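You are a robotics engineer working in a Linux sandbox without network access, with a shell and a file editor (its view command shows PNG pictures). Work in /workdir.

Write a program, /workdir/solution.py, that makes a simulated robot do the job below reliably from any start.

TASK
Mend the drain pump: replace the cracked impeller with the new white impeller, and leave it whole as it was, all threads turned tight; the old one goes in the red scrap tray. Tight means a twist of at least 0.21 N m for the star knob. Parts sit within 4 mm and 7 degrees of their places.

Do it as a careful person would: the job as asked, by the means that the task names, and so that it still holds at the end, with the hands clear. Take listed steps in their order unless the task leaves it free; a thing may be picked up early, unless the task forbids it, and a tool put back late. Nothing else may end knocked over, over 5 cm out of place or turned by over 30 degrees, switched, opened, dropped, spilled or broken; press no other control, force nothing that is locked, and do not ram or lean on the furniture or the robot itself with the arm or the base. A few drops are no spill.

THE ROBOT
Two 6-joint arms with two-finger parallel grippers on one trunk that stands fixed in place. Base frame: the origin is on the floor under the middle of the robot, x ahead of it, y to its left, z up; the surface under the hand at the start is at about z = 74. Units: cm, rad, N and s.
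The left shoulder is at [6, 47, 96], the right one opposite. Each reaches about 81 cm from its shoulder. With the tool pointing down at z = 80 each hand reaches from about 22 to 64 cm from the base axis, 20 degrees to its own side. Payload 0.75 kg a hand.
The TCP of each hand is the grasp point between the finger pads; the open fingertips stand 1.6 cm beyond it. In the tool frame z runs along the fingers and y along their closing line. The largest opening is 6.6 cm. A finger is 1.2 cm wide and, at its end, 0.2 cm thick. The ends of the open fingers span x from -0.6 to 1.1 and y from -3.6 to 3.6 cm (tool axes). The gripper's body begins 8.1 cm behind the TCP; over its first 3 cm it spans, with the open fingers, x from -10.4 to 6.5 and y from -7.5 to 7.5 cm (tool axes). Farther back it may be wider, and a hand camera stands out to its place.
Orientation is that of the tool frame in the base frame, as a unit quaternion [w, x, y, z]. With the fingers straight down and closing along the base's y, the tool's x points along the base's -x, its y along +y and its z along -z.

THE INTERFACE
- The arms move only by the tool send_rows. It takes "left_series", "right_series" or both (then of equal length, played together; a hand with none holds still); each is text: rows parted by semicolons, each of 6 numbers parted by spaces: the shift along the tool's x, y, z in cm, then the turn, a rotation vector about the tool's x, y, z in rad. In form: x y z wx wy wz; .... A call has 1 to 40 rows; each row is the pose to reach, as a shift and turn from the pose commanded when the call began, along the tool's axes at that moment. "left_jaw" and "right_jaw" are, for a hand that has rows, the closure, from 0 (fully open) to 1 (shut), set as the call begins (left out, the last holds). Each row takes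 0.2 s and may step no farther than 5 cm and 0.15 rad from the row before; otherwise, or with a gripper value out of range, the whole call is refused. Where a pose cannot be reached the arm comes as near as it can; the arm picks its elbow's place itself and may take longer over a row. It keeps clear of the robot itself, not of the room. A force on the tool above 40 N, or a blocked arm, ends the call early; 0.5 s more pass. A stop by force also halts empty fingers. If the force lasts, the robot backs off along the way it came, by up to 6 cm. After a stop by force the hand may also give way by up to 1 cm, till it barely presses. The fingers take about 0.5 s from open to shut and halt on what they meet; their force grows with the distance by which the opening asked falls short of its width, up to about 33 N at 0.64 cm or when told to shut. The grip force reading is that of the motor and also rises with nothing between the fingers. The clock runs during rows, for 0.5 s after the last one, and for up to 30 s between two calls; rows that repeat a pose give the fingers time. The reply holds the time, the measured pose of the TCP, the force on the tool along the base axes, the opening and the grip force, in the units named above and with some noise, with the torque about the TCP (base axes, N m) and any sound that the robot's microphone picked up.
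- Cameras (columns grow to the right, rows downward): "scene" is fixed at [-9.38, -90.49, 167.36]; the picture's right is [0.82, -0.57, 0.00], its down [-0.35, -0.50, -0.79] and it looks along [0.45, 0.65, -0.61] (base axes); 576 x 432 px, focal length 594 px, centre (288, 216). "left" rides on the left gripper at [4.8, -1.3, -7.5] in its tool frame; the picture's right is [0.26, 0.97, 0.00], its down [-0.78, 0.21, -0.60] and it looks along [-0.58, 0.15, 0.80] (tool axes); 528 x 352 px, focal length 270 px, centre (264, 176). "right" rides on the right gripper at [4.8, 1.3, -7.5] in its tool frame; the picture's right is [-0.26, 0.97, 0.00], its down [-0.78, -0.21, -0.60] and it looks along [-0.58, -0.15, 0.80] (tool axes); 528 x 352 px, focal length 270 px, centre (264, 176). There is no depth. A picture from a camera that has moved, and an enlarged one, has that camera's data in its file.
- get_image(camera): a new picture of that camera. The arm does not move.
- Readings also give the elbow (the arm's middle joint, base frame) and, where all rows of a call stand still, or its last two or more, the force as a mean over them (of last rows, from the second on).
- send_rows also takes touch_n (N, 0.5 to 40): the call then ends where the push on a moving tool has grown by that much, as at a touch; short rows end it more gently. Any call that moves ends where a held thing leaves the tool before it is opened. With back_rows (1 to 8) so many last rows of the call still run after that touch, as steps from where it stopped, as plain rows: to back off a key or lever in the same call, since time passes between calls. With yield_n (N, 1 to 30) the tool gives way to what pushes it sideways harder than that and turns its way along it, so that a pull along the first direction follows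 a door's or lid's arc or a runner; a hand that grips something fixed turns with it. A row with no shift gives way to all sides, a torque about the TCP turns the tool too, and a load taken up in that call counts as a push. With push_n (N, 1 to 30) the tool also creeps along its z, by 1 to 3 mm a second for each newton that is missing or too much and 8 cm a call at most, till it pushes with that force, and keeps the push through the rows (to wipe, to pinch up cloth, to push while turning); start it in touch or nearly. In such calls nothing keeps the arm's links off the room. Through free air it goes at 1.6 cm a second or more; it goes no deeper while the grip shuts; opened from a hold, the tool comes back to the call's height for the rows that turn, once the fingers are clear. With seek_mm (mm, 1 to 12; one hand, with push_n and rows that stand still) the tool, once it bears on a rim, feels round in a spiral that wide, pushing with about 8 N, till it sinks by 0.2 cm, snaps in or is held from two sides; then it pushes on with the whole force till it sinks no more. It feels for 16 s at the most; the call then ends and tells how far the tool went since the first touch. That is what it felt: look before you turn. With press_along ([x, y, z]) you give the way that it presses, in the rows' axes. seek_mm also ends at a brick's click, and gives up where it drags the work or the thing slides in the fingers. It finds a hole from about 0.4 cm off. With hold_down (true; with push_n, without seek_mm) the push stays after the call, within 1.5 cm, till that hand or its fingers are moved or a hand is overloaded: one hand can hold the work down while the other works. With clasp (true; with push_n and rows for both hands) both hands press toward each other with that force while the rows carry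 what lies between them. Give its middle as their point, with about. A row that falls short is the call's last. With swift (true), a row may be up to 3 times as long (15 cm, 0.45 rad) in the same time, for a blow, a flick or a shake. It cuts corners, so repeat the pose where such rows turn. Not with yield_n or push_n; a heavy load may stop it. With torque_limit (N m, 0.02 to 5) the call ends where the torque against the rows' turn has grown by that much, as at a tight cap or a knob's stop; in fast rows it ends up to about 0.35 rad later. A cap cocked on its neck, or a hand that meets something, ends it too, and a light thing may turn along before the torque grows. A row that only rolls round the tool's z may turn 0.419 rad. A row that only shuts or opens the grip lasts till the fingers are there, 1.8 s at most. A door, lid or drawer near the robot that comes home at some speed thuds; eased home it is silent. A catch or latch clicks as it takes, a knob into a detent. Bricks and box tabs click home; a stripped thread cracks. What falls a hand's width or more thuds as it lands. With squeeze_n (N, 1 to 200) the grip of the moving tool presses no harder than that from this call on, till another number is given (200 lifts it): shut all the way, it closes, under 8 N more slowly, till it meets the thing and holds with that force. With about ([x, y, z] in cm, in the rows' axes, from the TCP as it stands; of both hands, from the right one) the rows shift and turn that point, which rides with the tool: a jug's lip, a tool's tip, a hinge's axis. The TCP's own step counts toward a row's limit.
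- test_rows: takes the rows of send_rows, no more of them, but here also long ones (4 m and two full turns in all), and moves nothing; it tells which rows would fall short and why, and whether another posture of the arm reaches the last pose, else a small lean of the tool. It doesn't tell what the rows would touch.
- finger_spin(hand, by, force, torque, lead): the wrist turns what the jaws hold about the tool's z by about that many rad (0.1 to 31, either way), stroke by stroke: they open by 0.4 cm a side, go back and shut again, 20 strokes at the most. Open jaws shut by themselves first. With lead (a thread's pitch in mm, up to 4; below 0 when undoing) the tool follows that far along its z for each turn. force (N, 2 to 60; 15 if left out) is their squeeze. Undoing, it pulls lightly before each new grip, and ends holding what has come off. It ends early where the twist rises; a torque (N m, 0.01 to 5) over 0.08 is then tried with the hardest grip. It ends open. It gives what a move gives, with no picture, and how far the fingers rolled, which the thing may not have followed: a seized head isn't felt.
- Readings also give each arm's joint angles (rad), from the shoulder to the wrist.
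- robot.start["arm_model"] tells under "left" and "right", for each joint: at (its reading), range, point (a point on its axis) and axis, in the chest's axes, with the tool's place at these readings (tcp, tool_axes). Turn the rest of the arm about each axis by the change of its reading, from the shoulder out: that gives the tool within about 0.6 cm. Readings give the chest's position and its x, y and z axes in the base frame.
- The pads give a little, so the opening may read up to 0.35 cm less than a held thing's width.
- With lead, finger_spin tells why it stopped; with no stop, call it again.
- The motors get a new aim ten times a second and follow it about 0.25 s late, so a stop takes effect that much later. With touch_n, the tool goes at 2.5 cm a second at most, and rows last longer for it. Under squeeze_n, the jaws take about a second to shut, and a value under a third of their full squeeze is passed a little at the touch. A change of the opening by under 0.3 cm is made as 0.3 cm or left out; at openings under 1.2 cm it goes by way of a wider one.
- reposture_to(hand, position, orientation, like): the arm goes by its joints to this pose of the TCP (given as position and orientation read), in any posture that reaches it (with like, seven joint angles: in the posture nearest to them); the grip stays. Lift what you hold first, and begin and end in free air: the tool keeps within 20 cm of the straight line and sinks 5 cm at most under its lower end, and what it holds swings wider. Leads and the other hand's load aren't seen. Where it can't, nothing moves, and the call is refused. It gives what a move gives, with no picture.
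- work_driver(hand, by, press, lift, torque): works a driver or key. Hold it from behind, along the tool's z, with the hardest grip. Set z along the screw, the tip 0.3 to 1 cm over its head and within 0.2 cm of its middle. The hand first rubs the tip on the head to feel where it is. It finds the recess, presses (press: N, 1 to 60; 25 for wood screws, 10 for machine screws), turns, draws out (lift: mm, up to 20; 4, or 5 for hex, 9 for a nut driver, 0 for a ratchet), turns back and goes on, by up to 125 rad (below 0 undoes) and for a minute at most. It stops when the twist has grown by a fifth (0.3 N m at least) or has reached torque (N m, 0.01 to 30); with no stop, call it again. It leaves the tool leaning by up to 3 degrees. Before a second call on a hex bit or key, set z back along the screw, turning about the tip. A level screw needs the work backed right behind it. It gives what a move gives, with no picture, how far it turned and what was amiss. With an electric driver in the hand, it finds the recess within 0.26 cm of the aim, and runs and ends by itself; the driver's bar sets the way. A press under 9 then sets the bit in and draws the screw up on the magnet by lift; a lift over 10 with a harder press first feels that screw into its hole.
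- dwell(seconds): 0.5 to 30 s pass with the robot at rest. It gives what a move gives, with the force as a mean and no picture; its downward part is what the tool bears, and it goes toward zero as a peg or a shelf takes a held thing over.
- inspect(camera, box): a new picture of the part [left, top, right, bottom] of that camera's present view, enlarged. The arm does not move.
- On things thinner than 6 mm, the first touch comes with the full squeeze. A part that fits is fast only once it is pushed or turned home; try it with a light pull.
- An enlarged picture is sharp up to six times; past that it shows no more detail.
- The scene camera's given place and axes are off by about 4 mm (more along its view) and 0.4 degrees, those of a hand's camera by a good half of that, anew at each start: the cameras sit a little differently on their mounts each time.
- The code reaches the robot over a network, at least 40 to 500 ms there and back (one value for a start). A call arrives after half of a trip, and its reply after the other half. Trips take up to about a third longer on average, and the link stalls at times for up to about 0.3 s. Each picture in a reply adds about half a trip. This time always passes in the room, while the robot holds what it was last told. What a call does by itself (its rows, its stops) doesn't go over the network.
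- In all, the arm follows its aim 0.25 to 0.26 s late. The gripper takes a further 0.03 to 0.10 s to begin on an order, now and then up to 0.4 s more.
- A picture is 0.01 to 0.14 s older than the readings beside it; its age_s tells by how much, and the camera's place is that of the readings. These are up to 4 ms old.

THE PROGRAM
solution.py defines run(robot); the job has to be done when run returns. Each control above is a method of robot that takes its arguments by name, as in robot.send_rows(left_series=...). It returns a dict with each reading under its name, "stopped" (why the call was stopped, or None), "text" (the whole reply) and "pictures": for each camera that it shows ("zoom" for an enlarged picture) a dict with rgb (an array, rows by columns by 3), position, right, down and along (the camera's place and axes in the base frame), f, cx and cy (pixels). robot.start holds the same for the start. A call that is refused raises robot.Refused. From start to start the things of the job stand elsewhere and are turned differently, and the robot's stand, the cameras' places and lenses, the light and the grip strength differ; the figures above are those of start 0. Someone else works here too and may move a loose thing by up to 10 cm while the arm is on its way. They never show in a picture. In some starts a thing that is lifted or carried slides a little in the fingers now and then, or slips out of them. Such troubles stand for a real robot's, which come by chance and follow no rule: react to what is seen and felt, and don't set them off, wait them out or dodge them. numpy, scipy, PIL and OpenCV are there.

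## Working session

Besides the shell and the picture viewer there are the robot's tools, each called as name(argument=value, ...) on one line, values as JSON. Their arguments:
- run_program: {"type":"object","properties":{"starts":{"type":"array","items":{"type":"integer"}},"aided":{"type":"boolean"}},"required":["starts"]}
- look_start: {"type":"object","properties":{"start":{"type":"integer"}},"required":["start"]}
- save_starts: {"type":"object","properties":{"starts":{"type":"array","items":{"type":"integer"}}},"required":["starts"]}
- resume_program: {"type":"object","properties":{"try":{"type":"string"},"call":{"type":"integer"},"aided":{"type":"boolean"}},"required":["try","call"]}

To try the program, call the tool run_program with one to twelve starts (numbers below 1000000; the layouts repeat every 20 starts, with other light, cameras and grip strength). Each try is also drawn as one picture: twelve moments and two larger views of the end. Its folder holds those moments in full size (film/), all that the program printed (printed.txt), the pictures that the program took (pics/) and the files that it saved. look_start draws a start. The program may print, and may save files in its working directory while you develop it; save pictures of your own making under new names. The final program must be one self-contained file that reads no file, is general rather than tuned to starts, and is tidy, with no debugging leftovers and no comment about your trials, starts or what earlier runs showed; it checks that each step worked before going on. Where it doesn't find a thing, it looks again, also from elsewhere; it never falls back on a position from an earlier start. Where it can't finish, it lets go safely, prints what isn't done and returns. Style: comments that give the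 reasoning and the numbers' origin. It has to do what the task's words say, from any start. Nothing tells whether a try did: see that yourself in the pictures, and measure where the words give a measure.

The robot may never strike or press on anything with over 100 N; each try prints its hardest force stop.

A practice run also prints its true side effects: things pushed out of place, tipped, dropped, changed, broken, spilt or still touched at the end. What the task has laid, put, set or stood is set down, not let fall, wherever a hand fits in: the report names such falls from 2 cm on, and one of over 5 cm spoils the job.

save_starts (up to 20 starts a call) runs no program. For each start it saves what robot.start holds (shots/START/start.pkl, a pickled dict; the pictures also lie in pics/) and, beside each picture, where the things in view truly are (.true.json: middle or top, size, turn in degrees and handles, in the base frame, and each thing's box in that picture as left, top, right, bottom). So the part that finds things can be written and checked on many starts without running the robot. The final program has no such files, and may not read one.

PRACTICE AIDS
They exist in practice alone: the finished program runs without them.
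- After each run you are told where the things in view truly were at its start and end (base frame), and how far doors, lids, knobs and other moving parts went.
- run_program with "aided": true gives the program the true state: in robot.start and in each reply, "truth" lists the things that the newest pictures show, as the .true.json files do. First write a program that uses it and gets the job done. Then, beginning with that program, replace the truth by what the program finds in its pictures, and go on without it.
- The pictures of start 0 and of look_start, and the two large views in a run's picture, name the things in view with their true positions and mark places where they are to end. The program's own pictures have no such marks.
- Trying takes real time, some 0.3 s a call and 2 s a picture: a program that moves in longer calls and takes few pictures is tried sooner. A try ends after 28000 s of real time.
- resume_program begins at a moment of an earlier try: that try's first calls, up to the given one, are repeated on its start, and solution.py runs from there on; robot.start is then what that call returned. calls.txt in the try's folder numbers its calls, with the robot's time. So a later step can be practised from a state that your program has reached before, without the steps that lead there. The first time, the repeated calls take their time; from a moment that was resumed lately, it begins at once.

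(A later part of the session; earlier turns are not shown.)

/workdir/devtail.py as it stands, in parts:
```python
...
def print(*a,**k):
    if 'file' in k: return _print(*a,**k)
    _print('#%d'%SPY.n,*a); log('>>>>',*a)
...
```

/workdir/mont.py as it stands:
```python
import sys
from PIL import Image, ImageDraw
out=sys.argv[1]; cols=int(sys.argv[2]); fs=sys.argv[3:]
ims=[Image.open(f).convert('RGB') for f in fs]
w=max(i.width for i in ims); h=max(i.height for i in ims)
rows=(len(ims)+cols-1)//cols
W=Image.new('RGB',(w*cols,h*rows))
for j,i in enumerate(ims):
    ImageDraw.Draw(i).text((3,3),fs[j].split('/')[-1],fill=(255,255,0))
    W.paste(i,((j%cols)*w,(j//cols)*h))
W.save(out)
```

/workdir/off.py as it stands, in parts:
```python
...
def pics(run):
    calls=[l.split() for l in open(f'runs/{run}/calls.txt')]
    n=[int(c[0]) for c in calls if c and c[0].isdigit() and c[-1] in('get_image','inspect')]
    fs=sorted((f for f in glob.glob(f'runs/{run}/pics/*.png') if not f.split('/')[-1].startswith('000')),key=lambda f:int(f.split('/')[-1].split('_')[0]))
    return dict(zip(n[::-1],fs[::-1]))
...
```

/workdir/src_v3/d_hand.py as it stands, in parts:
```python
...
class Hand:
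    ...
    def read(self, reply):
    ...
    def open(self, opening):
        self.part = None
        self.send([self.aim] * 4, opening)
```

```bash
cd /workdir && cat src/b_view.py src/c_parts.py
```

```text
# ---------------------------------------------------------------------------
# Pictures: fitting a shape's edges to the edges in a picture.
# ---------------------------------------------------------------------------

def lookup(image, spots):
    """Values between pixels; a pixel's middle lies at +0.5."""
    flat = (spots.reshape(-1, 2) - 0.5).astype(np.float32)
    count = len(flat)
    grid = np.resize(flat, (-(-count // 512) or 1, 512, 2))
    values = cv2.remap(image, grid, None, cv2.INTER_LINEAR, borderMode=cv2.BORDER_CONSTANT)
    return values.reshape((-1,) + image.shape[2:])[:count].reshape(spots.shape[:-1] + image.shape[2:])


def square(steps):
    """A level grid of points."""
    x, y = np.meshgrid(steps, steps)
    return np.c_[x.ravel(), y.ravel(), np.zeros(x.size)]


def likeliest(scored, count):
    """The best few of these scored poses; the bare table scores under 0.1."""
    return [where for score, where in sorted(scored, key=lambda entry: -entry[0])[:count] if score > 0.1]


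class View:
    """One picture. Things are placed in its camera's frame (x right, y down, z ahead)."""

    def __init__(self, picture):
        self.rgb = np.asarray(picture["rgb"], np.uint8)
        self.focal = float(picture["f"])
        self.centre = np.array([picture["cx"], picture["cy"]], float)
        self.size = np.array(self.rgb.shape[1::-1])
        axes = np.array([picture["right"], picture["down"], picture["along"]], float).T
        self.given = pose(picture["position"], Rotation.from_matrix(axes).as_matrix())
        self.blocked = np.zeros(self.rgb.shape[:2], np.float32)
        # The square root of the brightness lifts the edges between dark parts.
        self.tone = np.sqrt(self.rgb.astype(np.float32) + 12) * 22
        self.fields = {}

    def project(self, points):
        return self.centre + self.focal * points[..., :2] / np.maximum(points[..., 2:], 0.3)

    def rays(self, spots):
        flat = (np.asarray(spots, float) - self.centre) / self.focal
        return np.concatenate([flat, np.ones(flat.shape[:-1] + (1,))], -1)

    def without(self, bodies):
        """The same picture with these convex bodies blanked out; each is given by its corners."""
        view, mask = copy(self), np.zeros(self.blocked.shape, np.uint8)
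        for corners in bodies:
            spots = np.clip(self.project(corners) - 0.5, -9999, 9999)
            cv2.fillConvexPoly(mask, cv2.convexHull(np.round(spots).astype(np.int32)), 1)
        margin = 2 * int(self.focal / 100 + 0.5) + 1
        view.blocked, view.fields = np.maximum(self.blocked, cv2.dilate(mask, np.ones((margin, margin)))), {}
        return view

    def usable(self, spots):
        inside = ((spots > 3) & (spots < self.size - 3)).all(-1)
        return inside & (lookup(self.blocked, spots) < 0.1)

    def colours(self, points):
        """The colours at those of these points that the picture shows."""
        spots = self.project(points)
        return lookup(self.rgb, spots[self.usable(spots)]).astype(float).reshape(-1, 3)

    def edge_field(self, blur):
        """Per pixel, the cosine and sine of twice the edge's normal, times a strength that
        levels off at 1: a faint, true edge then counts nearly like a bright one."""
        if blur not in self.fields:
            soft = cv2.GaussianBlur(self.tone, (0, 0), 0.9)
            gx, gy = cv2.Sobel(soft, -1, 1, 0) / 8, cv2.Sobel(soft, -1, 0, 1) / 8
            power = (gx * gx + gy * gy).mean(2)
            field = np.dstack([(gx * gx - gy * gy).mean(2), 2 * (gx * gy).mean(2)])
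            field = field / (power + 16)[..., None] * (self.blocked < 0.1)[..., None]
            self.fields[blur] = cv2.GaussianBlur(field, (0, 0), blur) * np.float32(max(1, blur / 1.5))
        return self.fields[blur]

    def outline(self, shape, where, others=(), spacing=3.0, margin=0):
        """Points on the shape's visible edges, in its own frame, with the edges' directions.
        With a margin, also those behind the fingers or that many pixels outside the picture."""
        eye = inverse(where)[:3, 3]
        edges = shape.edges(eye)
        ends = carry(where, edges)
        lengths = norm(np.diff(self.project(ends), axis=1))[:, 0] * (ends[..., 2].min(1) > 1)
        bounds = np.r_[0, np.cumsum(np.minimum(lengths, 1500))]
        stations = np.arange(spacing / 2, bounds[-1], spacing)
        index = np.searchsorted(bounds, stations) - 1
        share = (stations - bounds[index]) / np.diff(bounds)[index]
        runs = edges[index, 1] - edges[index, 0]
        points = edges[index, 0] + share[:, None] * runs
        spots = self.project(carry(where, points))
        keep = (np.abs(spots - self.centre) < self.size / 2 + margin).all(1) if margin else self.usable(spots)
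        points, runs = points[keep], runs[keep]
        keep = ~shape.hides(eye, points)
        for other, other_where in others:
            back = inverse(other_where)
            keep &= ~other.hides(back[:3, 3], carry(back @ where, points))
        return points[keep], unit(runs[keep])

    def spots_and_normals(self, where, points, runs):
        spots = self.project(carry(where, points))
        along = unit(self.project(carry(where, points + 0.02 * runs)) - spots)
        return spots, along[..., ::-1] * [1, -1]

    def agreement(self, spots, normals, blur):
        """Per spot, how well an edge of the picture runs that way (-1 to 1)."""
        field = lookup(self.edge_field(blur), spots)
        nx, ny = normals[..., 0], normals[..., 1]
        return field[..., 0] * (nx * nx - ny * ny) + field[..., 1] * 2 * nx * ny

    def likeness(self, shape, where, others=()):
        """A quick score for one pose."""
        points, runs = self.outline(shape, where, others, spacing=6)
        return self.agreement(*self.spots_and_normals(where, points, runs), 2.0).sum() if len(points) else 0

    def best_shift(self, shape, where, shifts, others=()):
        """The score and the pose at the likeliest of these shifts, which must be so small
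        that the outline hardly changes."""
        points, runs = self.outline(shape, where, others, spacing=4, margin=30)
        if len(points) < 15:
            return -1, where
        every = len(points) // 100 + 1
        points, runs = points[::every], runs[::every]
        spots = self.project(carry(where, points) + shifts[:, None])
        scores = self.agreement(spots, self.spots_and_normals(where, points, runs)[1], 2.0).mean(1)
        return scores.max(), shifted(where, shifts[scores.argmax()])

    def search(self, shape, camera, middle, radius, postures, others=(), count=4):
        """The likeliest few poses of a shape that lies level with `middle`, within `radius`
        of it, in one of `postures` (poses about that point). `camera` is in the base frame.
        Each tile of 8 cm has its own say, so that clutter in one can't outvote the rest."""
        world, found = inverse(camera), []
        tiles = int(np.ceil(radius / 4))
        half = radius / tiles
        for tile in square(np.arange(1 - tiles, tiles, 2) * half) + middle:
            seen = carry(world, tile)
            if tiles > 1 and (np.abs(self.project(seen) - self.centre) > self.size * 0.7).any():
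                continue
            step = 2.0 * max(seen[2], 10) / self.focal
            shifts = square(np.arange(-(half // step), half // step + 1) * step) @ world[:3, :3].T
            found += likeliest([self.best_shift(shape, world @ shifted(posture, tile), shifts, others)
                                for posture in postures], count)
        return found

    def nearest_edges(self, spots, normals, width):
        """Per spot, the distance along its normal to the likeliest edge, and a weight."""
        steps = np.arange(-np.ceil(2 * width + 2), np.ceil(2 * width + 2) + 0.1, 0.5)
        across = spots[:, None] + steps[None, :, None] * normals[:, None]
        along = (normals[:, ::-1] * [1, -1])[:, None]
        profile = sum(lookup(self.tone, across + k * along) for k in (-1.5, -0.5, 0.5, 1.5)) / 4
        slope = np.zeros(profile.shape[:2])
        slope[:, 2:-2] = norm(profile[:, 4:] + profile[:, 3:-1] - profile[:, 1:-3] - profile[:, :-4]) / 5.2
        before, here, after = slope[:, 2:-4], slope[:, 3:-3], slope[:, 4:-2]
        strength = here ** 2 / (here ** 2 + 25) * ((here > before) & (here >= after))
        strength *= self.usable(across[:, 3:-3])
        # A sharpened picture has faint echoes beside each true edge.
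        strength *= np.minimum(1, 2 * here / (cv2.dilate(here, np.ones((1, 11))) + 1e-6)) ** 2
        best = np.argmax(strength * np.exp(-0.5 * (steps[3:-3] / width) ** 2), 1)
        pick = np.arange(len(spots)), best
        bend = np.minimum(before[pick] - 2 * here[pick] + after[pick], -1e-6)
        fine = np.clip(0.25 * (before[pick] - after[pick]) / bend, -0.25, 0.25)
        return steps[3:-3][best] + fine, strength[pick]

    def fit(self, shape, where, spread, others=(), widths=(4, 2.5, 1.5, 1, 1), prior=None):
        """Refines a shape's pose. `spread` is how far the pose may be off `prior` along and
        about the shape's own axes (six standard deviations, or their covariance)."""
        spread = np.asarray(spread, float)
        stiffness = np.diag(spread ** -2) if spread.ndim == 1 else np.linalg.inv(spread)
        prior = where if prior is None else prior
        for width in widths:
            points, runs = self.outline(shape, where, others)
            if len(points) < 8:
                return Fit(where, np.zeros((6, 6)), 0.0, 0)
            spots, normals = self.spots_and_normals(where, points, runs)
            distance, strength = self.nearest_edges(spots, normals, width)
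            goals = spots + distance[:, None] * normals
            for _ in range(4):
                seen = carry(where, points)
                miss = ((goals - self.project(seen)) * normals).sum(1)
                pull = np.c_[normals, -(normals * seen[:, :2]).sum(1) / seen[:, 2]]
                pull = (pull * self.focal / seen[:, 2:]) @ where[:3, :3]
                rows = np.c_[pull, np.cross(points, pull)]
                # Neighbouring points err alike, so each counts as good to 1.5 px only.
                weight = strength / (1 + (miss / (0.7 * width)) ** 2) ** 2 / 1.5 ** 2
                information = rows.T @ (rows * weight[:, None])
                off = as_six(inverse(prior) @ where)
                step = np.linalg.solve(information + stiffness, rows.T @ (weight * miss) - stiffness @ off)
                where = where @ nudge(step)
        hits = strength * (np.abs(miss) < 1.2)
        return Fit(where, information, hits.mean(), len(hits))


class Fit:
    """A pose in the camera's frame, how firmly the picture pins it, which share of the
    outline was found, and how many points the outline had."""

    def __init__(self, where, information, share, count):
        self.where, self.information, self.share, self.count = where, information, share, count

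    def merit(self):
        return self.share ** 2 * self.count

    def weight(self, spread):
        """The inverse of the sum of its own covariance and `spread`."""
        return np.linalg.solve(np.eye(6) + self.information @ spread, self.information)


# ---------------------------------------------------------------------------
# The fingers and the parts. All sizes were measured in pictures.
# ---------------------------------------------------------------------------

def finger_edges(gap):
    """The outline of the two finger blades, in the tool frame."""
    marks = []
    for side in (-1, 1):
        y = gap / 2
        marks.append(line([1.585, side * (y + 1.753), -2.0], [0.842, side * (y + 0.243), 1.58]))
        marks.append(line([0.842, side * y, 1.58], [-0.115, side * y, 1.58],
                          [-1.755, side * (y + 0.449), -3.0]))
    return Shape([], marks)


def finger_solids(gap):
    """The corners of each finger's blade and knuckle, in the tool frame."""
    blade = [[0.84, 0, 1.58], [-0.115, 0, 1.58], [-2.5, 0.65, -5.0], [0.0, 5.0, -5.0],
             [2.2, 3.0, -5.0], [0.84, 0.24, 1.58]]
    knuckle = [[2.6, 0.5, -4.6], [2.95, 2.4, -4.85], [2.9, 2.8, -5.6], [0.0, 5.0, -5.5],
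               [-2.5, 0.65, -5.5], [2.6, 0.5, -5.8]]
    return [(np.array(piece) + [0, gap / 2, 0]) * [1, side, 1] for side in (-1, 1) for piece in (blade, knuckle)]


def gripper_points(gap):
    """Points on the gripper's face and along its fingers, and the berth that each one needs."""
    face = square(np.linspace(-1, 1, 11)) * [8.45, 7.5, 0] + [-1.95, 0, -8.1]
    fingers = [[x, side * (gap / 2 + y), 1.6 - up] for up in (0, 1.5, 3, 5) for side in (-1, 1)
               for x in (-0.2 - 0.33 * up, 0.9 + 0.21 * up) for y in (0, 0.25 + 0.42 * up)]
    return np.vstack([face, fingers]), np.r_[np.full(len(face), 1.5), np.zeros(len(fingers))]


# The pump's frame lies on the table under the shaft, x away from the outlet, y along the
# studs. Each loose part's frame lies in the middle of its underside.
STUD_Y, FLANGE_Z, EAR_Z = 5.7, 5.3, 5.95


def flange(z):
    """The flange's outline: a disc with two round-cornered arms for the studs."""
    half = np.vstack([arc(3.71, -1.285, 1.285, count=15), arc(0.7, 0, np.pi / 2, 0.33, 6.04),
                      arc(0.7, np.pi / 2, np.pi, -0.33, 6.04)])
    return loop(np.c_[np.vstack([half, -half]), np.full(2 * len(half), z)])


def star(z):
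    """The knob's outline: six lobes, one of them on its x axis."""
    angles = np.radians([0, 7, 13, 21, 30, 39, 47, 53])
    radii = np.tile([1.58, 1.56, 1.40, 1.25, 1.21, 1.25, 1.40, 1.56], 6)
    angles = (angles + np.arange(6)[:, None] * np.pi / 3).ravel()
    return loop(np.c_[radii * np.cos(angles), radii * np.sin(angles), np.full(48, z)])


def bar_edge(x):
    """One side of one of the guard's five bars."""
    y = np.sqrt(2.24 ** 2 - x ** 2)
    return line([x, -y, 2.9], [x, y, 2.9])


MOTOR = Shape([block(-5.78, 5.78, -7.48, 7.48, 0, 0.58, "h"),           # plate
               block(-2.17, 5.0, -3.23, 3.23, 0.6, 3.7, "ls"),          # core
               block(-4.55, -2.17, -2.1, 2.1, 0.9, 3.75, "h"),          # coil
               drum(3.71, 4.5, FLANGE_Z, show="s"), block(-0.9, 0.9, -6.5, 6.5, 4.5, FLANGE_Z, ""),
               drum(0.3, FLANGE_Z, 6.89, y=-STUD_Y, show="hs"),
               drum(0.3, FLANGE_Z, 6.89, y=STUD_Y, show="hs")],
              [flange(4.5), flange(FLANGE_Z), loop(ring(2.93, FLANGE_Z)), loop(ring(2.75, 5.8))])
HOUSING_SHAPE = Shape([drum(3.41, 0, 3.38), drum(3.41, 3.38, 3.9, top_radius=3.11, show="hs"),
                       drum(1.4, 3.9, 6.6), block(-0.98, 0.98, -6.7, 6.7, 0.05, 0.62),
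                       placed(drum(1.0, 3.0, 6.22), pose([0, 0, 1.98], turn([0, -np.pi / 2, 0])))],
                      [loop(ring(1.06, 6.6)), loop(ring(0.38, 0.62, y=-STUD_Y)),
                       loop(ring(0.38, 0.62, y=STUD_Y))])
KNOB_STEM = Shape([drum(0.88, 0, 1.8), drum(0.8, 1.8, 3.87, show="s"), drum(1.3, 3.89, 5.06, show="")])
KNOB_SHAPE = KNOB_STEM + Shape([drum(0.36, 3.89, 5.06, x, y, show="s") for x, y, _ in ring(1.22, 0, count=6)],
                               [star(3.87), star(5.08), loop(ring(0.33, 0))])
GUARD_SHAPE = Shape([drum(2.555, 0, 2.9)], [loop(ring(2.24, 0)), loop(ring(2.24, 2.9))]
                    + [bar_edge(0.8 * bar + side) for bar in range(-2, 3) for side in (-0.2, 0.2)])
IMPELLER_SHAPE = Shape([drum(1.905, 0, 0.3), drum(0.675, 0.3, 1.9)]
                       + [placed(block(0.675, 1.89, -0.145, 0.145, 0.3, 1.69),
                                 standing([0, 0, 0], vane * np.pi / 2)) for vane in range(4)])


@dataclass(eq=False)
class Part:
    name: str
    shape: Shape
    period: float       # the turn after which it looks the same
    seat: np.ndarray    # its pose on the pump
    grip: float         # the TCP's height over its underside
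    width: float        # across that grip
    opening: float      # of the jaws on the way to it
    squeeze: float
    room: tuple         # half the length and breadth that it and the fingers need on the table
    entry: float = 0    # how far over the seat it meets the stud, shaft or ring that guides it
    rest: float = 0     # how far over the seat it then stays until it is pressed or turned
    hue: tuple = (0, np.inf)    # the range of blue over red
    skin: tuple = ()    # radius and height of circles on it that have this hue
    lies: tuple = ()    # how it may lie after a fall, by its convex hull: the tilt, the spin about
    #                     its own axis, and the height and width at which it can then be gripped

    def postures(self, tilt, spin):
        """Its poses all round when it lies like that on the origin."""
        axes = turn([0, tilt, 0]) @ turn([0, 0, spin])
        corners = self.shape.corners() @ axes.T
        middle = np.r_[(corners.min(0) + corners.max(0))[:2] / 2 * (tilt > 0), corners[:, 2].min()]
        period = 2 * np.pi if 0 < tilt < np.pi else self.period
        return [standing([0, 0, 0], yaw) @ pose(-middle, axes) for yaw in np.arange(0, period - 0.01, np.pi / 12)]

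    def has_its_hue(self, view, where):
        """True also if none of its skin shows."""
        points = np.vstack([np.zeros((0, 3))] + [ring(*circle, count=16) for circle in self.skin])
        colours = view.colours(carry(where, points[~self.shape.hides(inverse(where)[:3, 3], points)]))
        return len(colours) < 3 or self.hue[0] < np.median(colours[:, 2] / (colours[:, 0] + 1)) < self.hue[1]


# Blue over red is 0.4 to 0.75 on brass and the old impeller, 0.9 to 1 on white, over 1.2 on the guard.
BROWN, WHITE, BLUE = (0, 0.84), (0.8, 1.2), (1.05, np.inf)
PUMP = Part("pump", MOTOR, 2 * np.pi, pose(), grip=11.2, width=2.8, opening=4.6, squeeze=200, room=(6.3, 8))
KNOBS = [Part(name, KNOB_SHAPE, np.pi / 3, pose([0, y, EAR_Z]), grip=5.15, width=3.16, opening=4.2,
              squeeze=15, room=(4, 4), entry=1.05, rest=0.6, hue=BROWN, skin=((0.89, 0.6), (0.89, 1.2)),
              lies=((1.43, np.pi / 6, 4.47, 3.16), (np.pi, 0, 1.0, 1.76)))
         for name, y in (("first knob", -STUD_Y), ("second knob", STUD_Y))]
HOUSING = Part("housing", HOUSING_SHAPE, 2 * np.pi, pose([0, 0, FLANGE_Z]), grip=5.9, width=2.8, opening=4.6,
               squeeze=25, room=(7, 7.5), entry=1.7, hue=WHITE, skin=((2.3, 3.91), (3.42, 2.0)),
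               lies=((np.pi, 0, 5.7, 2.8), *((tilt, side * spin, 5.7, 2.8) for side in (-1, 1)
                                             for tilt, spin in ((2.22, 2.23), (2.13, 0.72), (1.57, 0.3)))))
GUARD = Part("lint guard", GUARD_SHAPE, np.pi, pose([0, 0, FLANGE_Z]), grip=2.6, width=5.1, opening=6.6,
             squeeze=12, room=(4.5, 5.5), entry=0.5, hue=BLUE, skin=((2.56, 1.5), (2.4, 2.91), (2.4, -0.01)),
             lies=((np.pi, 0, 1.0, 5.1), *((np.pi / 2, spin, 1.6, 5.1) for spin in np.arange(0, 3, np.pi / 6))))
OLD, NEW = (Part(name, IMPELLER_SHAPE, np.pi / 2, pose([0, 0, 5.6]), grip=2.05, width=3.8, opening=5.0,
                 squeeze=200, room=(4, 4), entry=1.4, rest=0.2, hue=hue,
                 skin=((0.3, 1.91), (0.68, 1.2), (1.3, -0.01)),
                 lies=((1.89, np.pi / 4, 0.4, 3.8), (np.pi, 0, 0.4, 3.8),
                       *((0.45, spin, 1.0, 3.8) for spin in (0, 0.5, 1))))
            for name, hue in (("cracked impeller", BROWN), ("white impeller", WHITE)))
PARTS = (PUMP, *KNOBS, HOUSING, GUARD, OLD, NEW)
```

```bash
cd /workdir && cat src/a_geom.py; cat off.py; cat mk.sh; ls; ls runs/048_start17 | tail -40
```

```text
from contextlib import suppress
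from copy import copy
from dataclasses import dataclass
from functools import partial

import cv2
import numpy as np
from scipy.spatial.transform import Rotation

# ---------------------------------------------------------------------------
# Poses: 4 x 4 matrices, lengths in cm.
# ---------------------------------------------------------------------------

UP = np.array([0.0, 0.0, 1.0])


def turn(vector):
    return cv2.Rodrigues(np.asarray(vector, float))[0]


def turn_vector(matrix):
    return Rotation.from_matrix(matrix[:3, :3]).as_rotvec()


def pose(place=(0, 0, 0), axes=None):
    result = np.eye(4)
    result[:3, 3] = place
    if axes is not None:
        result[:3, :3] = axes
    return result


def standing(place, yaw=0.0):
    return pose(place, turn([0, 0, yaw]))


def nudge(six):
    """The pose for a shift and a rotation vector."""
    return pose(six[:3], turn(six[3:]))


def as_six(matrix):
    return np.r_[matrix[:3, 3], turn_vector(matrix)]


def inverse(matrix):
    return pose(-matrix[:3, :3].T @ matrix[:3, 3], matrix[:3, :3].T)


def carry(matrix, points):
    return np.asarray(points, float) @ matrix[:3, :3].T + matrix[:3, 3]


def shifted(matrix, shift):
    return pose(matrix[:3, 3] + shift, matrix[:3, :3])


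def norm(vectors):
    return np.linalg.norm(vectors, axis=-1)


def unit(vectors):
    return vectors / (norm(vectors)[..., None] + 1e-12)


def yaw_of(matrix):
    return np.arctan2(matrix[1, 0] - matrix[0, 1], matrix[0, 0] + matrix[1, 1])


def tilt_of(matrix):
    return np.arccos(np.clip(matrix[2, 2], -1, 1))


def variance(spreads):
    return np.diag(np.square(spreads, dtype=float))


def wrap(angle, period=2 * np.pi):
    return (angle + period / 2) % period - period / 2


# ---------------------------------------------------------------------------
# Shapes: convex solids that hide what is behind them, and edges to look for.
# ---------------------------------------------------------------------------

def ring(radius, z, x=0.0, y=0.0, count=32):
    angles = np.arange(count) * 2 * np.pi / count
    return np.c_[x + radius * np.cos(angles), y + radius * np.sin(angles), np.full(count, z)]


def arc(radius, start, end, x=0.0, y=0.0, count=5):
    angles = np.linspace(start, end, count)
    return np.c_[x + radius * np.cos(angles), y + radius * np.sin(angles)]


def loop(corners):
    return np.stack([corners, np.roll(corners, -1, 0)], 1)


def line(*corners):
    corners = np.array(corners, float)
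    return np.stack([corners[:-1], corners[1:]], 1)


class Solid:
    """The body between two like outlines. `show` names the edges that a picture
    shows: l(ow outline), h(igh outline), s(ides; of a round body its two flanks)."""

    def __init__(self, low, high, show="lhs", round_=False):
        self.low, self.high = np.asarray(low, float), np.asarray(high, float)
        self.show, self.round = show, round_
        middle = (self.low.mean(0) + self.high.mean(0)) / 2
        along = np.roll(self.low + self.high, -1, 0) - self.low - self.high
        cap = np.cross(along[0], along[len(along) // 4 or 1])
        normals = unit(np.vstack([np.cross(along, self.high - self.low), cap, cap]))
        anchors = np.vstack([self.low, self.low[0], self.high[0]])
        normals *= np.sign(((anchors - middle) * normals).sum(1))[:, None]
        self.normals, self.offsets = normals, (normals * anchors).sum(1)
        self.corners = np.vstack([self.low, self.high])
        self.middle, self.reach = middle, norm(self.corners - middle).max()

    def edges(self, eye):
        found = [loop(outline) for key, outline in (("l", self.low), ("h", self.high))
                 if key in self.show]
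        if "s" in self.show:
            sides = np.stack([self.low, self.high], 1)
            if self.round:
                facing = self.normals[:-2] @ eye > self.offsets[:-2]
                sides = sides[facing != np.roll(facing, 1)]
            found.append(sides)
        return np.concatenate(found) if found else np.zeros((0, 2, 3))

    def hides(self, eye, points):
        """Which points lie in or behind it; it is shaved by 0.15 mm to spare its own edges."""
        rays = points - eye
        share = np.clip(rays @ (self.middle - eye) / (rays * rays).sum(1), 0, 1)
        near = np.flatnonzero(norm(eye + share[:, None] * rays - self.middle) < self.reach)
        slope = rays[near] @ self.normals.T
        cut = (self.offsets - 0.015 - self.normals @ eye) / np.where(slope == 0, 1e-12, slope)
        enter = np.where(slope < 0, cut, 0).max(1, initial=0)
        leave = np.where(slope >= 0, cut, 1).min(1, initial=1)
        hidden = np.zeros(len(points), bool)
        hidden[near] = enter < leave
        return hidden


def drum(radius, z0, z1, x=0.0, y=0.0, top_radius=None, show="lhs"):
    return Solid(ring(radius, z0, x, y), ring(top_radius or radius, z1, x, y), show, True)


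def block(x0, x1, y0, y1, z0, z1, show="lhs"):
    corners = np.array([[x0, y0], [x1, y0], [x1, y1], [x0, y1]])
    return Solid(np.c_[corners, [z0] * 4], np.c_[corners, [z1] * 4], show)


def placed(solid, matrix):
    return Solid(carry(matrix, solid.low), carry(matrix, solid.high), solid.show, solid.round)


class Shape:
    """Solids, and further edges (bores, ribs) that belong to none of them."""

    def __init__(self, solids, marks=()):
        self.solids, self.marks = list(solids), list(marks)

    def edges(self, eye):
        return np.concatenate([solid.edges(eye) for solid in self.solids] + self.marks)

    def hides(self, eye, points):
        hidden = np.zeros(len(points), bool)
        for solid in self.solids:
            hidden |= solid.hides(eye, points)
        return hidden

    def corners(self):
        return np.vstack([solid.corners for solid in self.solids] + [mark[:, 0] for mark in self.marks])

    def distance(self, points):
        """How far each point is outside it at least; below 0 inside."""
        return np.min([(points @ solid.normals.T - solid.offsets).max(1) for solid in self.solids], 0)

    def at(self, matrix):
        return Shape([placed(solid, matrix) for solid in self.solids],
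                     [carry(matrix, mark) for mark in self.marks])

    def __add__(self, other):
        return Shape(self.solids + other.solids, self.marks + other.marks)
# offline replay of pictures with a checkpoint's state
__name__='m'
exec(open('/workdir/o1.py').read()); _src=open('/workdir/dev.py').read(); exec(_src[_src.index('def overlay'):_src.index('def shiftsearch')])
import time
BYNAME={p.name:p for p in PARTS}
class Upk(pickle.Unpickler):
    def persistent_load(s,i): return None if i=='robot' else BYNAME[i]
def restore(path):
    n,d,hs=Upk(open(path,'rb')).load(); job=Job.__new__(Job); job.__dict__.update(d)
    for k,h in hs.items():
        H=Hand.__new__(Hand); H.__dict__.update(h); setattr(job,k,H)
    return job
def pics(run):
    calls=[l.split() for l in open(f'runs/{run}/calls.txt')]
    n=[int(c[0]) for c in calls if c and c[0].isdigit() and c[-1] in('get_image','inspect')]
    fs=sorted((f for f in glob.glob(f'runs/{run}/pics/*.png') if not f.split('/')[-1].startswith('000')),key=lambda f:int(f.split('/')[-1].split('_')[0]))
    return dict(zip(n[::-1],fs[::-1]))
def at(job,run,n,gap=6.6):
    f=pics(run)[n]; H=job.left if 'left' in f else job.right; r=fake(run); v=View(loadpic(f))
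    mount=inverse(H.forward(np.array(r.start[H.side+'_joint angles'])[JOINTS]))@View(r.start['pictures'][H.side]).given
    H.joints=np.array(r.start[H.side+'_joint angles'])[JOINTS]
    H.joints=H.backward(v.given@inverse(mount)); H.gap=gap; v=v.without([carry(H.tool_in_camera(),c) for c in finger_solids(gap)])
    return H,v
def ps(M): return None if M is None else '%s y%.1f t%.1f'%(M[:3,3],np.degrees(yaw_of(M)),np.degrees(tilt_of(M)))
#!/bin/bash
# mk.sh 'args of devrun' [extra.py] : builds a development solution.py
cd /workdir; (cat src/[a-e]_*.py devtail.py $2; [ -z "$2" ] && echo "def run(robot): devrun(robot,$1)") > solution.py; python3 -m py_compile solution.py
G.pkl
G2.pkl
G3.pkl
__pycache__
base0.py
base5.py
dev.py
devtail.py
devtail_old.py
ed.py
exp1.py
exp10.py
exp11.py
exp12.py
exp13.py
exp14.py
exp15.py
exp2.py
exp3.py
exp4.py
exp5.py
exp6.py
exp7.py
exp8.py
exp9.py
fits.pkl
g1.py
g2.py
g3.py
g4.py
g5.py
g6.py
g7.py
h1.py
k1.py
k2.py
k3.py
k4.py
m0.png
m1.png
mk.sh
mont.py
o1.py
off.py
old_d_hand.py
pics
q1.py
runs
s1.py
s2.py
s3.py
sh.py
shots
solution.py
src
src_v1
src_v2
src_v3
start0
t1.py
t2.py
t3.py
t4.py
t5.py
top.py
vt.py
x1.py
xdrop.py
d0217_pump.jpg
d0228_secondknob.jpg
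d0234_housing.jpg
d0238_housing.jpg
d0245_pump.jpg
d0254_housing.jpg
d0259_lintguard.jpg
d0263_lintguard.jpg
d0270_pump.jpg
d0280_lintguard.jpg
d0286_pump.jpg
d0288_pump.jpg
d0290_pump.jpg
d0292_pump.jpg
d0293_crackedimpeller.jpg
d0297_pump.jpg
d0300_pump.jpg
d0308_crackedimpeller.jpg
d0312_crackedimpeller.jpg
d0338_spotcrackedimpeller.jpg
d0340_spotcrackedimpeller.jpg
d0345_spotwhiteimpeller.jpg
d0347_spotwhiteimpeller.jpg
d0350_whiteimpeller.jpg
d0354_fail.jpg
d0361_pump.jpg
d0363_spotwhiteimpeller.jpg
d0365_spotwhiteimpeller.jpg
d0368_whiteimpeller.jpg
d0370_whiteimpeller.jpg
d0375_fail.jpg
d0384_fail.jpg
d0389_fail.jpg
d0394_fail.jpg
film
film.png
log.txt
pics
printed.txt
solution.py
```

```bash
cd /workdir && python3 mont.py m0.png 2 runs/048_start17/d0370_whiteimpeller.jpg runs/048_start17/d0375_fail.jpg runs/048_start17/d0384_fail.jpg runs/048_start17/d0394_fail.jpg; grep -n "STEP 9" runs/048_start3/log.txt | head -1; awk '/STEP 8/{f=1} f' runs/048_start3/log.txt | cut -c1-260 | head -120; cat devtail.py
```

```text
317:=== STEP 9 fitting the housing attempt 0 cpu 35
=== STEP 8 fitting the lint guard attempt 0 cpu 32
   #386 spot lint guard [ 34.14 -30.94  74.  ] [(0.88, 232), (0.88, 232), (0.88, 230), (0.77, 231), (0.76, 231), (0.75, 232)] [ 34.19 -30.89  74.04] y-0.6 t1.3
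   #388 spot lint guard [ 34.15 -31.04  73.58] [(0.87, 319), (0.68, 319), (0.67, 320), (0.65, 318), (0.64, 319), (0.62, 318)] [ 34.17 -30.82  74.07] y-0.2 t0.6
   #388 r obs lint guard True 0.88/319 [ 34.17 -30.82  74.08] y-0.2 t0.6
      truth guard [34.1, -31.1, 75.4] y-91.0 t0
   #391 r obs lint guard True 0.94/476 [ 34.16 -30.88  74.06] y-0.7 t0.4
   #392 settled [0.49 0.75 0.43] mm
   #393 r obs lint guard True 0.93/621 [ 34.16 -30.86  74.08] y-0.9 t0.2
   #394 settled [-0.02  0.43 -0.65] mm
   #395 r shut t 920.1 [ 34.18 -30.82  76.65] gap 5.03 F [-0.8 -0.5  0.5] M [0.02, 0.0, -0.02] q6 0.553
   #396 hold lint guard 0.94/684 [-0.02 -0.02 -2.59] y-0.3 t0.4
   #399 hold lint guard 0.90/687 [-0.03 -0.02 -2.58] y-0.3 t0.5
   #399 r obs pump True 0.74/538 [ 34.26 -15.    74.  ] y-0.7 t0.0
      over seat [0.07 0.06 4.48] y-0.1 t0.2
   #401 settled [-0.77  0.28  1.13] mm
   #402 hold lint guard 0.93/687 [-0.03 -0.03 -2.58] y-0.3 t0.4
   #402 r obs pump True 0.77/515 [ 34.26 -14.99  74.  ] y-0.7 t0.0
      over seat [-0.07  0.03  2.58] y0.0 t0.1
   #406 settled [0.24 0.03 0.77] mm
   #407 hold lint guard 0.95/687 [-0.03 -0.03 -2.58] y-0.2 t0.4
   #407 r obs pump True 0.76/537 [ 34.26 -14.99  74.  ] y-0.6 t0.0
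      over seat [-0.02  0.02  0.97] y0.2 t0.1
   #408 r push [-0. -0. -3.] goal [ 34.28 -14.98  81.89] t 942.8 [ 34.21 -15.11  81.96] gap 5.03 F [-1.3 -0.9  3.9] M [0.15, 0.04, 0.01] q6 0.874
   #409 hold lint guard 0.92/686 [-0.05 -0.02 -2.57] y-0.2 t0.4
   #409 r obs pump True 0.75/541 [ 34.26 -14.99  74.  ] y-0.6 t0.0
      over seat [-0.1  -0.14  0.05] y0.2 t0.2
   #413 r obs pump True 0.88/1082 [ 34.26 -14.99  74.  ] y-0.6 t0.0
      mounted lint guard True 0.93/555 [-0.07 -0.09  0.03] y0.3 t0.4
      truth motor [34.1, -15.2, 77.5] y-91.0 t0 | guard [34.1, -15.3, 80.7] y-90.0 t0 | housing [26.8, -41.1, 77.3] y-91.0 t0 | impeller [34.1, -15.2, 80.6] y-91.0 t0 | knob [30.3, -56.8, 76.5] y24.0 t0 | knob [38.4, -51.1, 76.5] y24.0 t0 | impeller [54.8, 15.
CKPT 9 413
=== STEP 9 fitting the housing attempt 0 cpu 35
   #416 spot housing [ 28.27 -40.96  74.  ] [(0.84, 342), (0.84, 342), (0.84, 342), (0.84, 342), (0.77, 331), (0.77, 331)] [ 28.38 -40.94  74.36] y-0.6 t0.8
   #418 spot housing [ 27.52 -40.94  73.91] [(0.81, 452), (0.76, 432), (0.66, 407), (0.66, 411), (0.63, 428), (0.62, 427)] [ 28.28 -40.97  74.22] y-0.6 t0.0
   #418 r obs housing True 0.81/452 [ 28.28 -40.97  74.22] y-0.6 t0.0
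      truth housing [26.8, -41.1, 77.3] y-91.0 t0
   #421 r obs housing True 0.79/540 [ 28.27 -40.99  74.18] y-0.5 t0.2
   #422 settled [0.44 0.21 0.52] mm
   #423 r obs housing False 0.05/624 [ 28.27 -40.99  74.18] y-0.5 t0.2
   FAIL see the housing isn't where it was share 0.05 624
>>>> Setback in fitting the housing : the housing isn't where it was
     at put_on:1560 > fetch:1197 > reach:1146 > see:950
CKPT 9_1 423
      truth motor [34.1, -15.2, 77.5] y-91.0 t0 | guard [34.1, -15.3, 80.7] y-90.0 t0 | housing [23.7, -46.8, 77.3] y-90.0 t0 | impeller [34.1, -15.2, 80.6] y-91.0 t0 | knob [30.3, -56.8, 76.5] y24.0 t0 | knob [38.4, -51.1, 76.5] y24.0 t0 | impeller [54.8, 15.
=== STEP 9 fitting the housing attempt 1 cpu 37
   #430 r obs pump True 0.91/838 [ 34.26 -14.99  74.  ] y-0.6 t0.0
--- recovered ['white impeller', 'lint guard']
   #432 spot housing [ 28.27 -40.99  74.  ] [(0.83, 350), (0.77, 352), (0.66, 338), (0.27, 359), (0.28, 284), (0.24, 320)] [ 25.28 -46.58  74.35] y0.0 t0.8
   #434 spot housing [ 24.42 -46.58  73.9 ] [(0.81, 442), (0.75, 424), (0.64, 420), (0.65, 403), (0.63, 406), (0.61, 423)] [ 25.2  -46.66  74.27] y0.0 t0.2
   #434 r obs housing True 0.81/443 [ 25.2  -46.66  74.27] y0.1 t0.2
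      truth housing [23.7, -46.8, 77.3] y-90.0 t0
   #437 r obs housing True 0.74/566 [ 25.21 -46.66  74.22] y0.1 t0.2
   #440 settled [-0.3  -0.87  0.1 ] mm
   #441 r obs housing True 0.72/648 [ 25.18 -46.64  74.18] y0.1 t0.2
   !!#442 send_rows {} right hand out of reach, approached as far as the arm can: row 5 (row 5: the arm would meet the robot's body; short by 0.9 cm and 0.0 rad)
   !!#443 send_rows {} right hand out of reach, approached as far as the arm can: row 3 (row 3: the arm would meet the robot's body; short by 0.4 cm and 0.0 rad)
   #444 settled [-7.22  0.52 13.02] mm
>>>> Setback in fitting the housing : the fingers don't get round the housing
     at put_on:1560 > fetch:1197 > reach:1149
CKPT 9_2 444
      truth motor [34.1, -15.2, 77.5] y-91.0 t0 | guard [34.1, -15.3, 80.7] y-90.0 t0 | housing [23.7, -46.8, 77.3] y-90.0 t0 | impeller [34.1, -15.2, 80.6] y-91.0 t0 | knob [30.3, -56.8, 76.5] y24.0 t0 | knob [38.4, -51.1, 76.5] y24.0 t0 | impeller [54.8, 15.
=== STEP 9 fitting the housing attempt 2 cpu 40
   #451 r obs pump True 0.90/850 [ 34.27 -15.02  74.  ] y-0.6 t0.0
--- recovered ['white impeller', 'lint guard']
   #453 spot housing [ 25.18 -46.64  74.  ] [(0.84, 342), (0.84, 341), (0.84, 341), (0.83, 342), (0.79, 333), (0.79, 331)] [ 25.29 -46.63  74.35] y0.0 t0.8
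   #455 spot housing [ 24.44 -46.61  73.9 ] [(0.81, 446), (0.76, 427), (0.65, 424), (0.64, 423), (0.61, 425), (0.61, 423)] [ 25.25 -46.61  74.28] y0.1 t0.2
   #455 r obs housing True 0.81/446 [ 25.26 -46.61  74.27] y0.2 t0.2
      truth housing [23.7, -46.8, 77.3] y-90.0 t0
   #458 r obs housing True 0.79/539 [ 25.23 -46.58  74.22] y0.3 t0.2
   #461 settled [-0.94 -0.26 -1.74] mm
   #462 r obs housing True 0.83/622 [ 25.2  -46.66  74.2 ] y0.4 t0.3
   #463 settled [ 0.01 -0.47  0.84] mm
   #464 r shut t 1055.3 [ 25.18 -46.61  80.18] gap 2.69 F [ 0.9  0.3 -0.3] M [-0.14, 0.09, -0.06] q6 0.035
   #465 hold housing 0.86/588 [ 0.07 -0.02 -5.99] y0.0 t0.2
   FAIL see_hold the housing doesn't show in the fingers share 0.16 545
>>>> Setback in fitting the housing : the housing doesn't show in the fingers
     at put_on:1564 > lower_onto_pump:1510 > see:947 > see_hold:983
CKPT 9_3 468
      truth motor [34.1, -15.2, 77.5] y-91.0 t0 | guard [35.6, -13.7, 82.4] y154.0 t56 | housing [30.9, -15.3, 87.7] y-78.0 t52 | impeller [34.1, -15.2, 80.6] y-91.0 t0 | knob [30.3, -56.8, 76.5] y24.0 t0 | knob [38.4, -51.1, 76.5] y24.0 t0 | impeller [54.8, 1
=== STEP 9 fitting the housing attempt 3 cpu 44
   FAIL see_hold the housing doesn't show in the fingers share 0.07 583
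>>>> Setback in fitting the housing : the housing doesn't show in the fingers
     at recover:1645 > set_down:1235 > see_hold:983
CKPT 9_4 474
      truth motor [34.1, -15.2, 77.5] y-91.0 t0 | guard [34.1, -15.2, 80.7] y-179.0 t0 | housing [25.7, -41.4, 79.8] y-79.0 t54 | impeller [34.1, -15.2, 80.6] y-91.0 t0 | knob [30.3, -56.8, 76.5] y24.0 t0 | knob [38.4, -51.1, 76.5] y24.0 t0 | impeller [54.8, 1
=== STEP 9 fitting the housing attempt 4 cpu 44
   FAIL see_hold the housing doesn't show in the fingers share 0.07 583
>>>> Setback in fitting the housing : the housing doesn't show in the fingers
     at recover:1645 > set_down:1235 > see_hold:983
CKPT 9_5 479
      truth motor [34.1, -15.2, 77.5] y-91.0 t0 | guard [34.1, -15.2, 80.7] y-179.0 t0 | housing [25.4, -41.5, 79.8] y-79.0 t54 | impeller [34.1, -15.2, 80.6] y-91.0 t0 | knob [30.3, -56.8, 76.5] y24.0 t0 | knob [38.4, -51.1, 76.5] y24.0 t0 | impeller [54.8, 1
>>>> GIVING UP

# ---- dev helpers
import pickle, time, traceback
np.set_printoptions(precision=2,suppress=True,linewidth=200)
LOGF=open('log.txt','w'); SNAP=True; VERB=True
def log(*a): print(*a,file=LOGF,flush=True)
def overlay(v,items,S=1):
    im=cv2.resize((255*(v.rgb/255.)**0.7).astype(np.uint8),None,fx=S,fy=S,interpolation=cv2.INTER_CUBIC)
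    for k,(sh,w) in enumerate(items):
        P,T=v.outline(sh,w,[it for j,it in enumerate(items) if j!=k],spacing=4)
        if not len(P): continue
        sp,n=v.spots_and_normals(w,P,T); d,s=v.nearest_edges(sp,n,1)
        for u,dd,ss in zip(sp,d,s):
            col=(0,255,0) if abs(dd)<1.2 and ss>0.3 else (255,0,0)
            cv2.circle(im,tuple(np.round((u*S-0.5)*16).astype(int)),10,col,-1,cv2.LINE_AA,4)
    return im
def snap(name,v,items=()):
    if SNAP: cv2.imwrite('d%04d_%s.jpg'%(SPY.n,name.replace(' ','')),overlay(v,items)[...,::-1])
class Spy:
    def __init__(s,r):
        global SPY
        s._r=r; s.start=r.start; s.Refused=r.Refused; s.n=0; s.truth={}; SPY=s
    def __getattr__(s,k):
        f=getattr(s._r,k)
        def g(**a):
            s.n+=1; r=f(**a)
            if r.get('truth'): s.truth=r['truth']
            r={x:y for x,y in r.items() if x!='truth'}
            std=('stops so far','time','left_','right_','chest','right joints','left joints','truth')
            extra=[l for l in r['text'].split('\n') if not l.startswith(std) and l!='taken' and 'of its own' not in l]
            if extra: log('   !!#%d'%s.n,k,{x:y for x,y in a.items() if 'series' not in x},'|'.join(extra))
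            return r
        return g
def tr(*names):
    out=['%s %s y%s t%s'%(t['name'].split()[-1],t.get('centre'),t['yaw'],t.get('tilt')) for t in SPY.truth if any(n in t['name'] for n in names)]
    if out: log('      truth',' | '.join(out))
def ps(M): return '%s y%.1f t%.1f'%(M[:3,3],np.degrees(yaw_of(M)),np.degrees(tilt_of(M)))
def st(H,name):
    log('   #%d'%SPY.n,H.side[0],name,'t',H.reply['time'],H.tool()[:3,3],'gap',H.gap,'F',H.force,'M',H.reply[H.side+'_moment'],'q6 %.3f'%H.joints[5])
def after(cls,name,post):
    f=getattr(cls,name)
    def g(s,*a,**k):
        try: r=f(s,*a,**k)
        except Setback as e:
            if name in('see','see_hold') and not getattr(e,'shown',0): e.shown=1; log('   FAIL',name,e,'share %.2f'%LAST['fit'].share,LAST['fit'].count); snap('fail',LAST['view'],[(LAST['shape'],LAST['fit'].where)])
            raise
        post(s,r,*a,**k); return r
    setattr(cls,name,g)
LAST={}
def _fit(v,r,shape,*a,**k): LAST.update(fit=r,view=v,shape=shape); LAST.setdefault('all',[]).append(r)
after(View,'fit',_fit)
ATTEMPTS=5
def _best():
    f=max(LAST.pop('all',[LAST['fit']]),key=Fit.merit); return '%.2f/%d'%(f.share,f.count)
def _obs(H,r,view,name,shape,others=(),drift=0):
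    log('   #%d'%SPY.n,H.side[0],'obs',name,r,_best(),ps(H.where(name)))
after(Hand,'observe',_obs)
after(Table,'see_mounted',lambda J,r,H,v,p: log('      mounted',p.name,r,_best(),ps(inverse(p.seat)@J.mounted[p])))
def _hold(J,r,H,v):
    t=inverse(H.tool_in_camera())@H.hold; log('   #%d'%SPY.n,'hold',H.part.name,_best(),ps(pose(axes=DOWN)@t))
after(Table,'see_hold',_hold)
def _see(J,v,H,p,*a,**k):
    b=PUMP if p in J.mounted else p; w=inverse(H.camera()); items=[(J.shape_of(b),w@H.where(b.name))]+H.load()
    if p in J.mounted: items.append((Shape([],p.shape.marks),w@J.where(H,p))) if p in KNOBS else None
    snap(p.name,v,items)
    if H.part is not None and b is PUMP: log('      over seat',ps(inverse(H.where('pump')@H.part.seat)@H.camera()@H.hold))
after(Table,'see',_see)
def _spot(J,r,H,v,p,place,radius):
    log('   #%d'%SPY.n,'spot',p.name,place,[(round(float(f.share),2),f.count) for f in sorted(LAST.pop('all',[]),key=Fit.merit)[::-1][:6]],None if r is None else ps(r)); snap('spot'+p.name,v,[] if r is None else [(J.shape_of(p),inverse(H.camera())@r)])
after(Table,'spot',_spot)
after(Table,'bare_place',lambda J,r,p,*a: log('   #%d'%SPY.n,'bare',p.name,r))
after(Table,'find_tray',lambda J,r,*a: log('   #%d'%SPY.n,'tray',J.tray))
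after(Hand,'shut',lambda H,r,*a,**k: st(H,'shut'))
after(Hand,'roll',lambda H,r,a,*b,**k: st(H,'roll %.2f %s'%(a,r)) if H.gap<3.8 or abs(a)<0.05 else None)
after(Hand,'move',lambda H,r,g,*a,**k: st(H,'push %s goal %s'%(k['push'],g[:3,3])) if k.get('push') is not None and np.any(k['push']) else None)
after(Hand,'settle',lambda H,r,g,*a,**k: log('   #%d'%SPY.n,'settled',(H.tool()-g)[:3,3]*10,'mm') if VERB else None)
BYNAME={p.name:p for p in PARTS}
class Pk(pickle.Pickler):
    def persistent_id(s,o):
        if isinstance(o,Part): return o.name
        if isinstance(o,Spy): return 'robot'
class Upk(pickle.Unpickler):
    def persistent_load(s,i): return SPY if i=='robot' else BYNAME[i]
def ckpt(job,name):
    d={k:v for k,v in job.__dict__.items() if k not in('left','right')}
    hs={k:{a:b for a,b in getattr(job,k).__dict__.items() if a!='reply'} for k in('left','right')}
    Pk(open('ck_%s.pkl'%name,'wb')).dump((SPY.n,d,hs)); log('CKPT',name,SPY.n)
def restore(path):
    n,d,hs=Upk(open(path,'rb')).load(); job=Job.__new__(Job); job.__dict__.update(d); SPY.n=n
    job.__dict__.setdefault("unscrewed",set())
    for k,h in hs.items():
        h.setdefault("gripped",h["gap"])
        H=Hand.__new__(Hand); H.__dict__.update(h); H.reply=SPY.start; H.read(SPY.start) if k+'_moment' in SPY.start else None; setattr(job,k,H)
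    return job
_print=print
def print(*a,**k):
    if 'file' in k: return _print(*a,**k)
    _print('#%d'%SPY.n,*a); log('>>>>',*a)
def devrun(robot,ck=None,first=0,last=99):
    robot=Spy(robot); job=restore('/workdir/runs/%s/ck_%s.pkl'%(ck,first)) if ck else Job(robot)
    steps=job.steps(); i=int(str(first).split('_')[0])
    while i<len(steps) and i<=last and job.attempt<ATTEMPTS:
        name,step=steps[i]
        log('=== STEP',i,name,'attempt',job.attempt,'cpu %.0f'%time.process_time())
        try:
            if job.attempt: job.recover(); log('--- recovered',[p.name for p in job.mounted])
            step()
        except (Setback,robot.Refused) as e:
            print('Setback in',name,':',e); log('     at',' > '.join('%s:%d'%(f.name,f.lineno) for f in traceback.extract_tb(e.__traceback__) if f.name not in('g','devrun')))
            job.attempt+=1; ckpt(job,'%d_%d'%(i,job.attempt)); tr('')
        except Exception as e:
            print('XXXX',traceback.format_exc()); tr(''); return
        else:
            job.attempt=0; i+=1; tr('motor','knob','housing','guard','impeller'); ckpt(job,i)
    if job.attempt:
        print('GIVING UP'); job.let_go()
    else: print('done up to',i,'cpu %.0f'%time.process_time())
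after(Table,'find',lambda J,r,H,p: tr(p.name.split()[-1]))
```

View /workdir/m0.png

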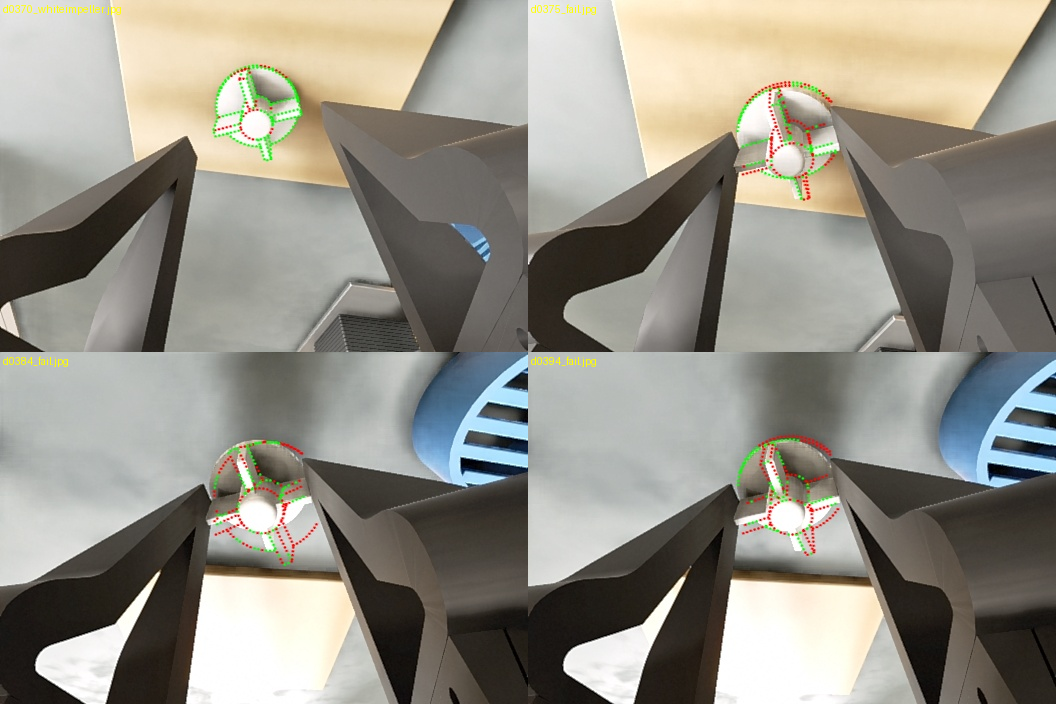

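```bash
cd /workdir && ls runs/048_start3/ | tail -22; sed -n 460,475p runs/048_start3/calls.txt | cut -c1-300; python3 - <<'E'
exec(open('off.py').read())
p=pics('048_start3'); print({k:v for k,v in p.items() if k>455})
E
cat runs/048_start3/printed.txt | tail -30
```

```text
d0418_spothousing.jpg
d0421_housing.jpg
d0423_fail.jpg
d0430_pump.jpg
d0432_spothousing.jpg
d0434_spothousing.jpg
d0437_housing.jpg
d0441_housing.jpg
d0451_pump.jpg
d0453_spothousing.jpg
d0455_spothousing.jpg
d0458_housing.jpg
d0462_housing.jpg
d0468_fail.jpg
d0474_fail.jpg
d0479_fail.jpg
film
film.png
log.txt
pics
printed.txt
solution.py
460 1048.4 s send_rows
461 1050.2 s send_rows
462 1050.3 s get_image
463 1053.0 s send_rows
464 1055.3 s send_rows
465 1055.4 s get_image
466 1058.8 s send_rows
467 1063.8 s send_rows
468 1063.9 s get_image
469 1065.0 s reposture_to
470 1066.3 s send_rows
471 1067.1 s reposture_to
472 1070.9 s send_rows
473 1073.2 s send_rows
474 1073.3 s get_image
475 1074.3 s reposture_to
{479: 'runs/048_start3/pics/533_right.png', 474: 'runs/048_start3/pics/528_right.png', 468: 'runs/048_start3/pics/522_right.png', 465: 'runs/048_start3/pics/519_right.png', 462: 'runs/048_start3/pics/516_right.png', 458: 'runs/048_start3/pics/512_right.png'}
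#423 Setback in fitting the housing : the housing isn't where it was
#444 Setback in fitting the housing : the fingers don't get round the housing
#468 Setback in fitting the housing : the housing doesn't show in the fingers
#474 Setback in fitting the housing : the housing doesn't show in the fingers
#479 Setback in fitting the housing : the housing doesn't show in the fingers
#479 GIVING UP
```

```bash
cd /workdir && python3 mont.py m0.png 2 runs/048_start3/pics/519_right.png runs/048_start3/pics/522_right.png runs/048_start3/pics/528_right.png runs/048_start3/pics/533_right.png; grep -A1 "CKPT 9_3" runs/048_start3/log.txt
```

```text
CKPT 9_3 468
      truth motor [34.1, -15.2, 77.5] y-91.0 t0 | guard [35.6, -13.7, 82.4] y154.0 t56 | housing [30.9, -15.3, 87.7] y-78.0 t52 | impeller [34.1, -15.2, 80.6] y-91.0 t0 | knob [30.3, -56.8, 76.5] y24.0 t0 | knob [38.4, -51.1, 76.5] y24.0 t0 | impeller [54.8, 15.8, 75.4] y-33.0 t0 | scrap None y-90.0 tNone | board [53.0, -34.0, 75.1] y-90.0 t0 | tray [53.1, 15.9, 75.2] y-90.0 t0 | leaflet [77.5, -15.3, 87.3] y-84.0 t0
```

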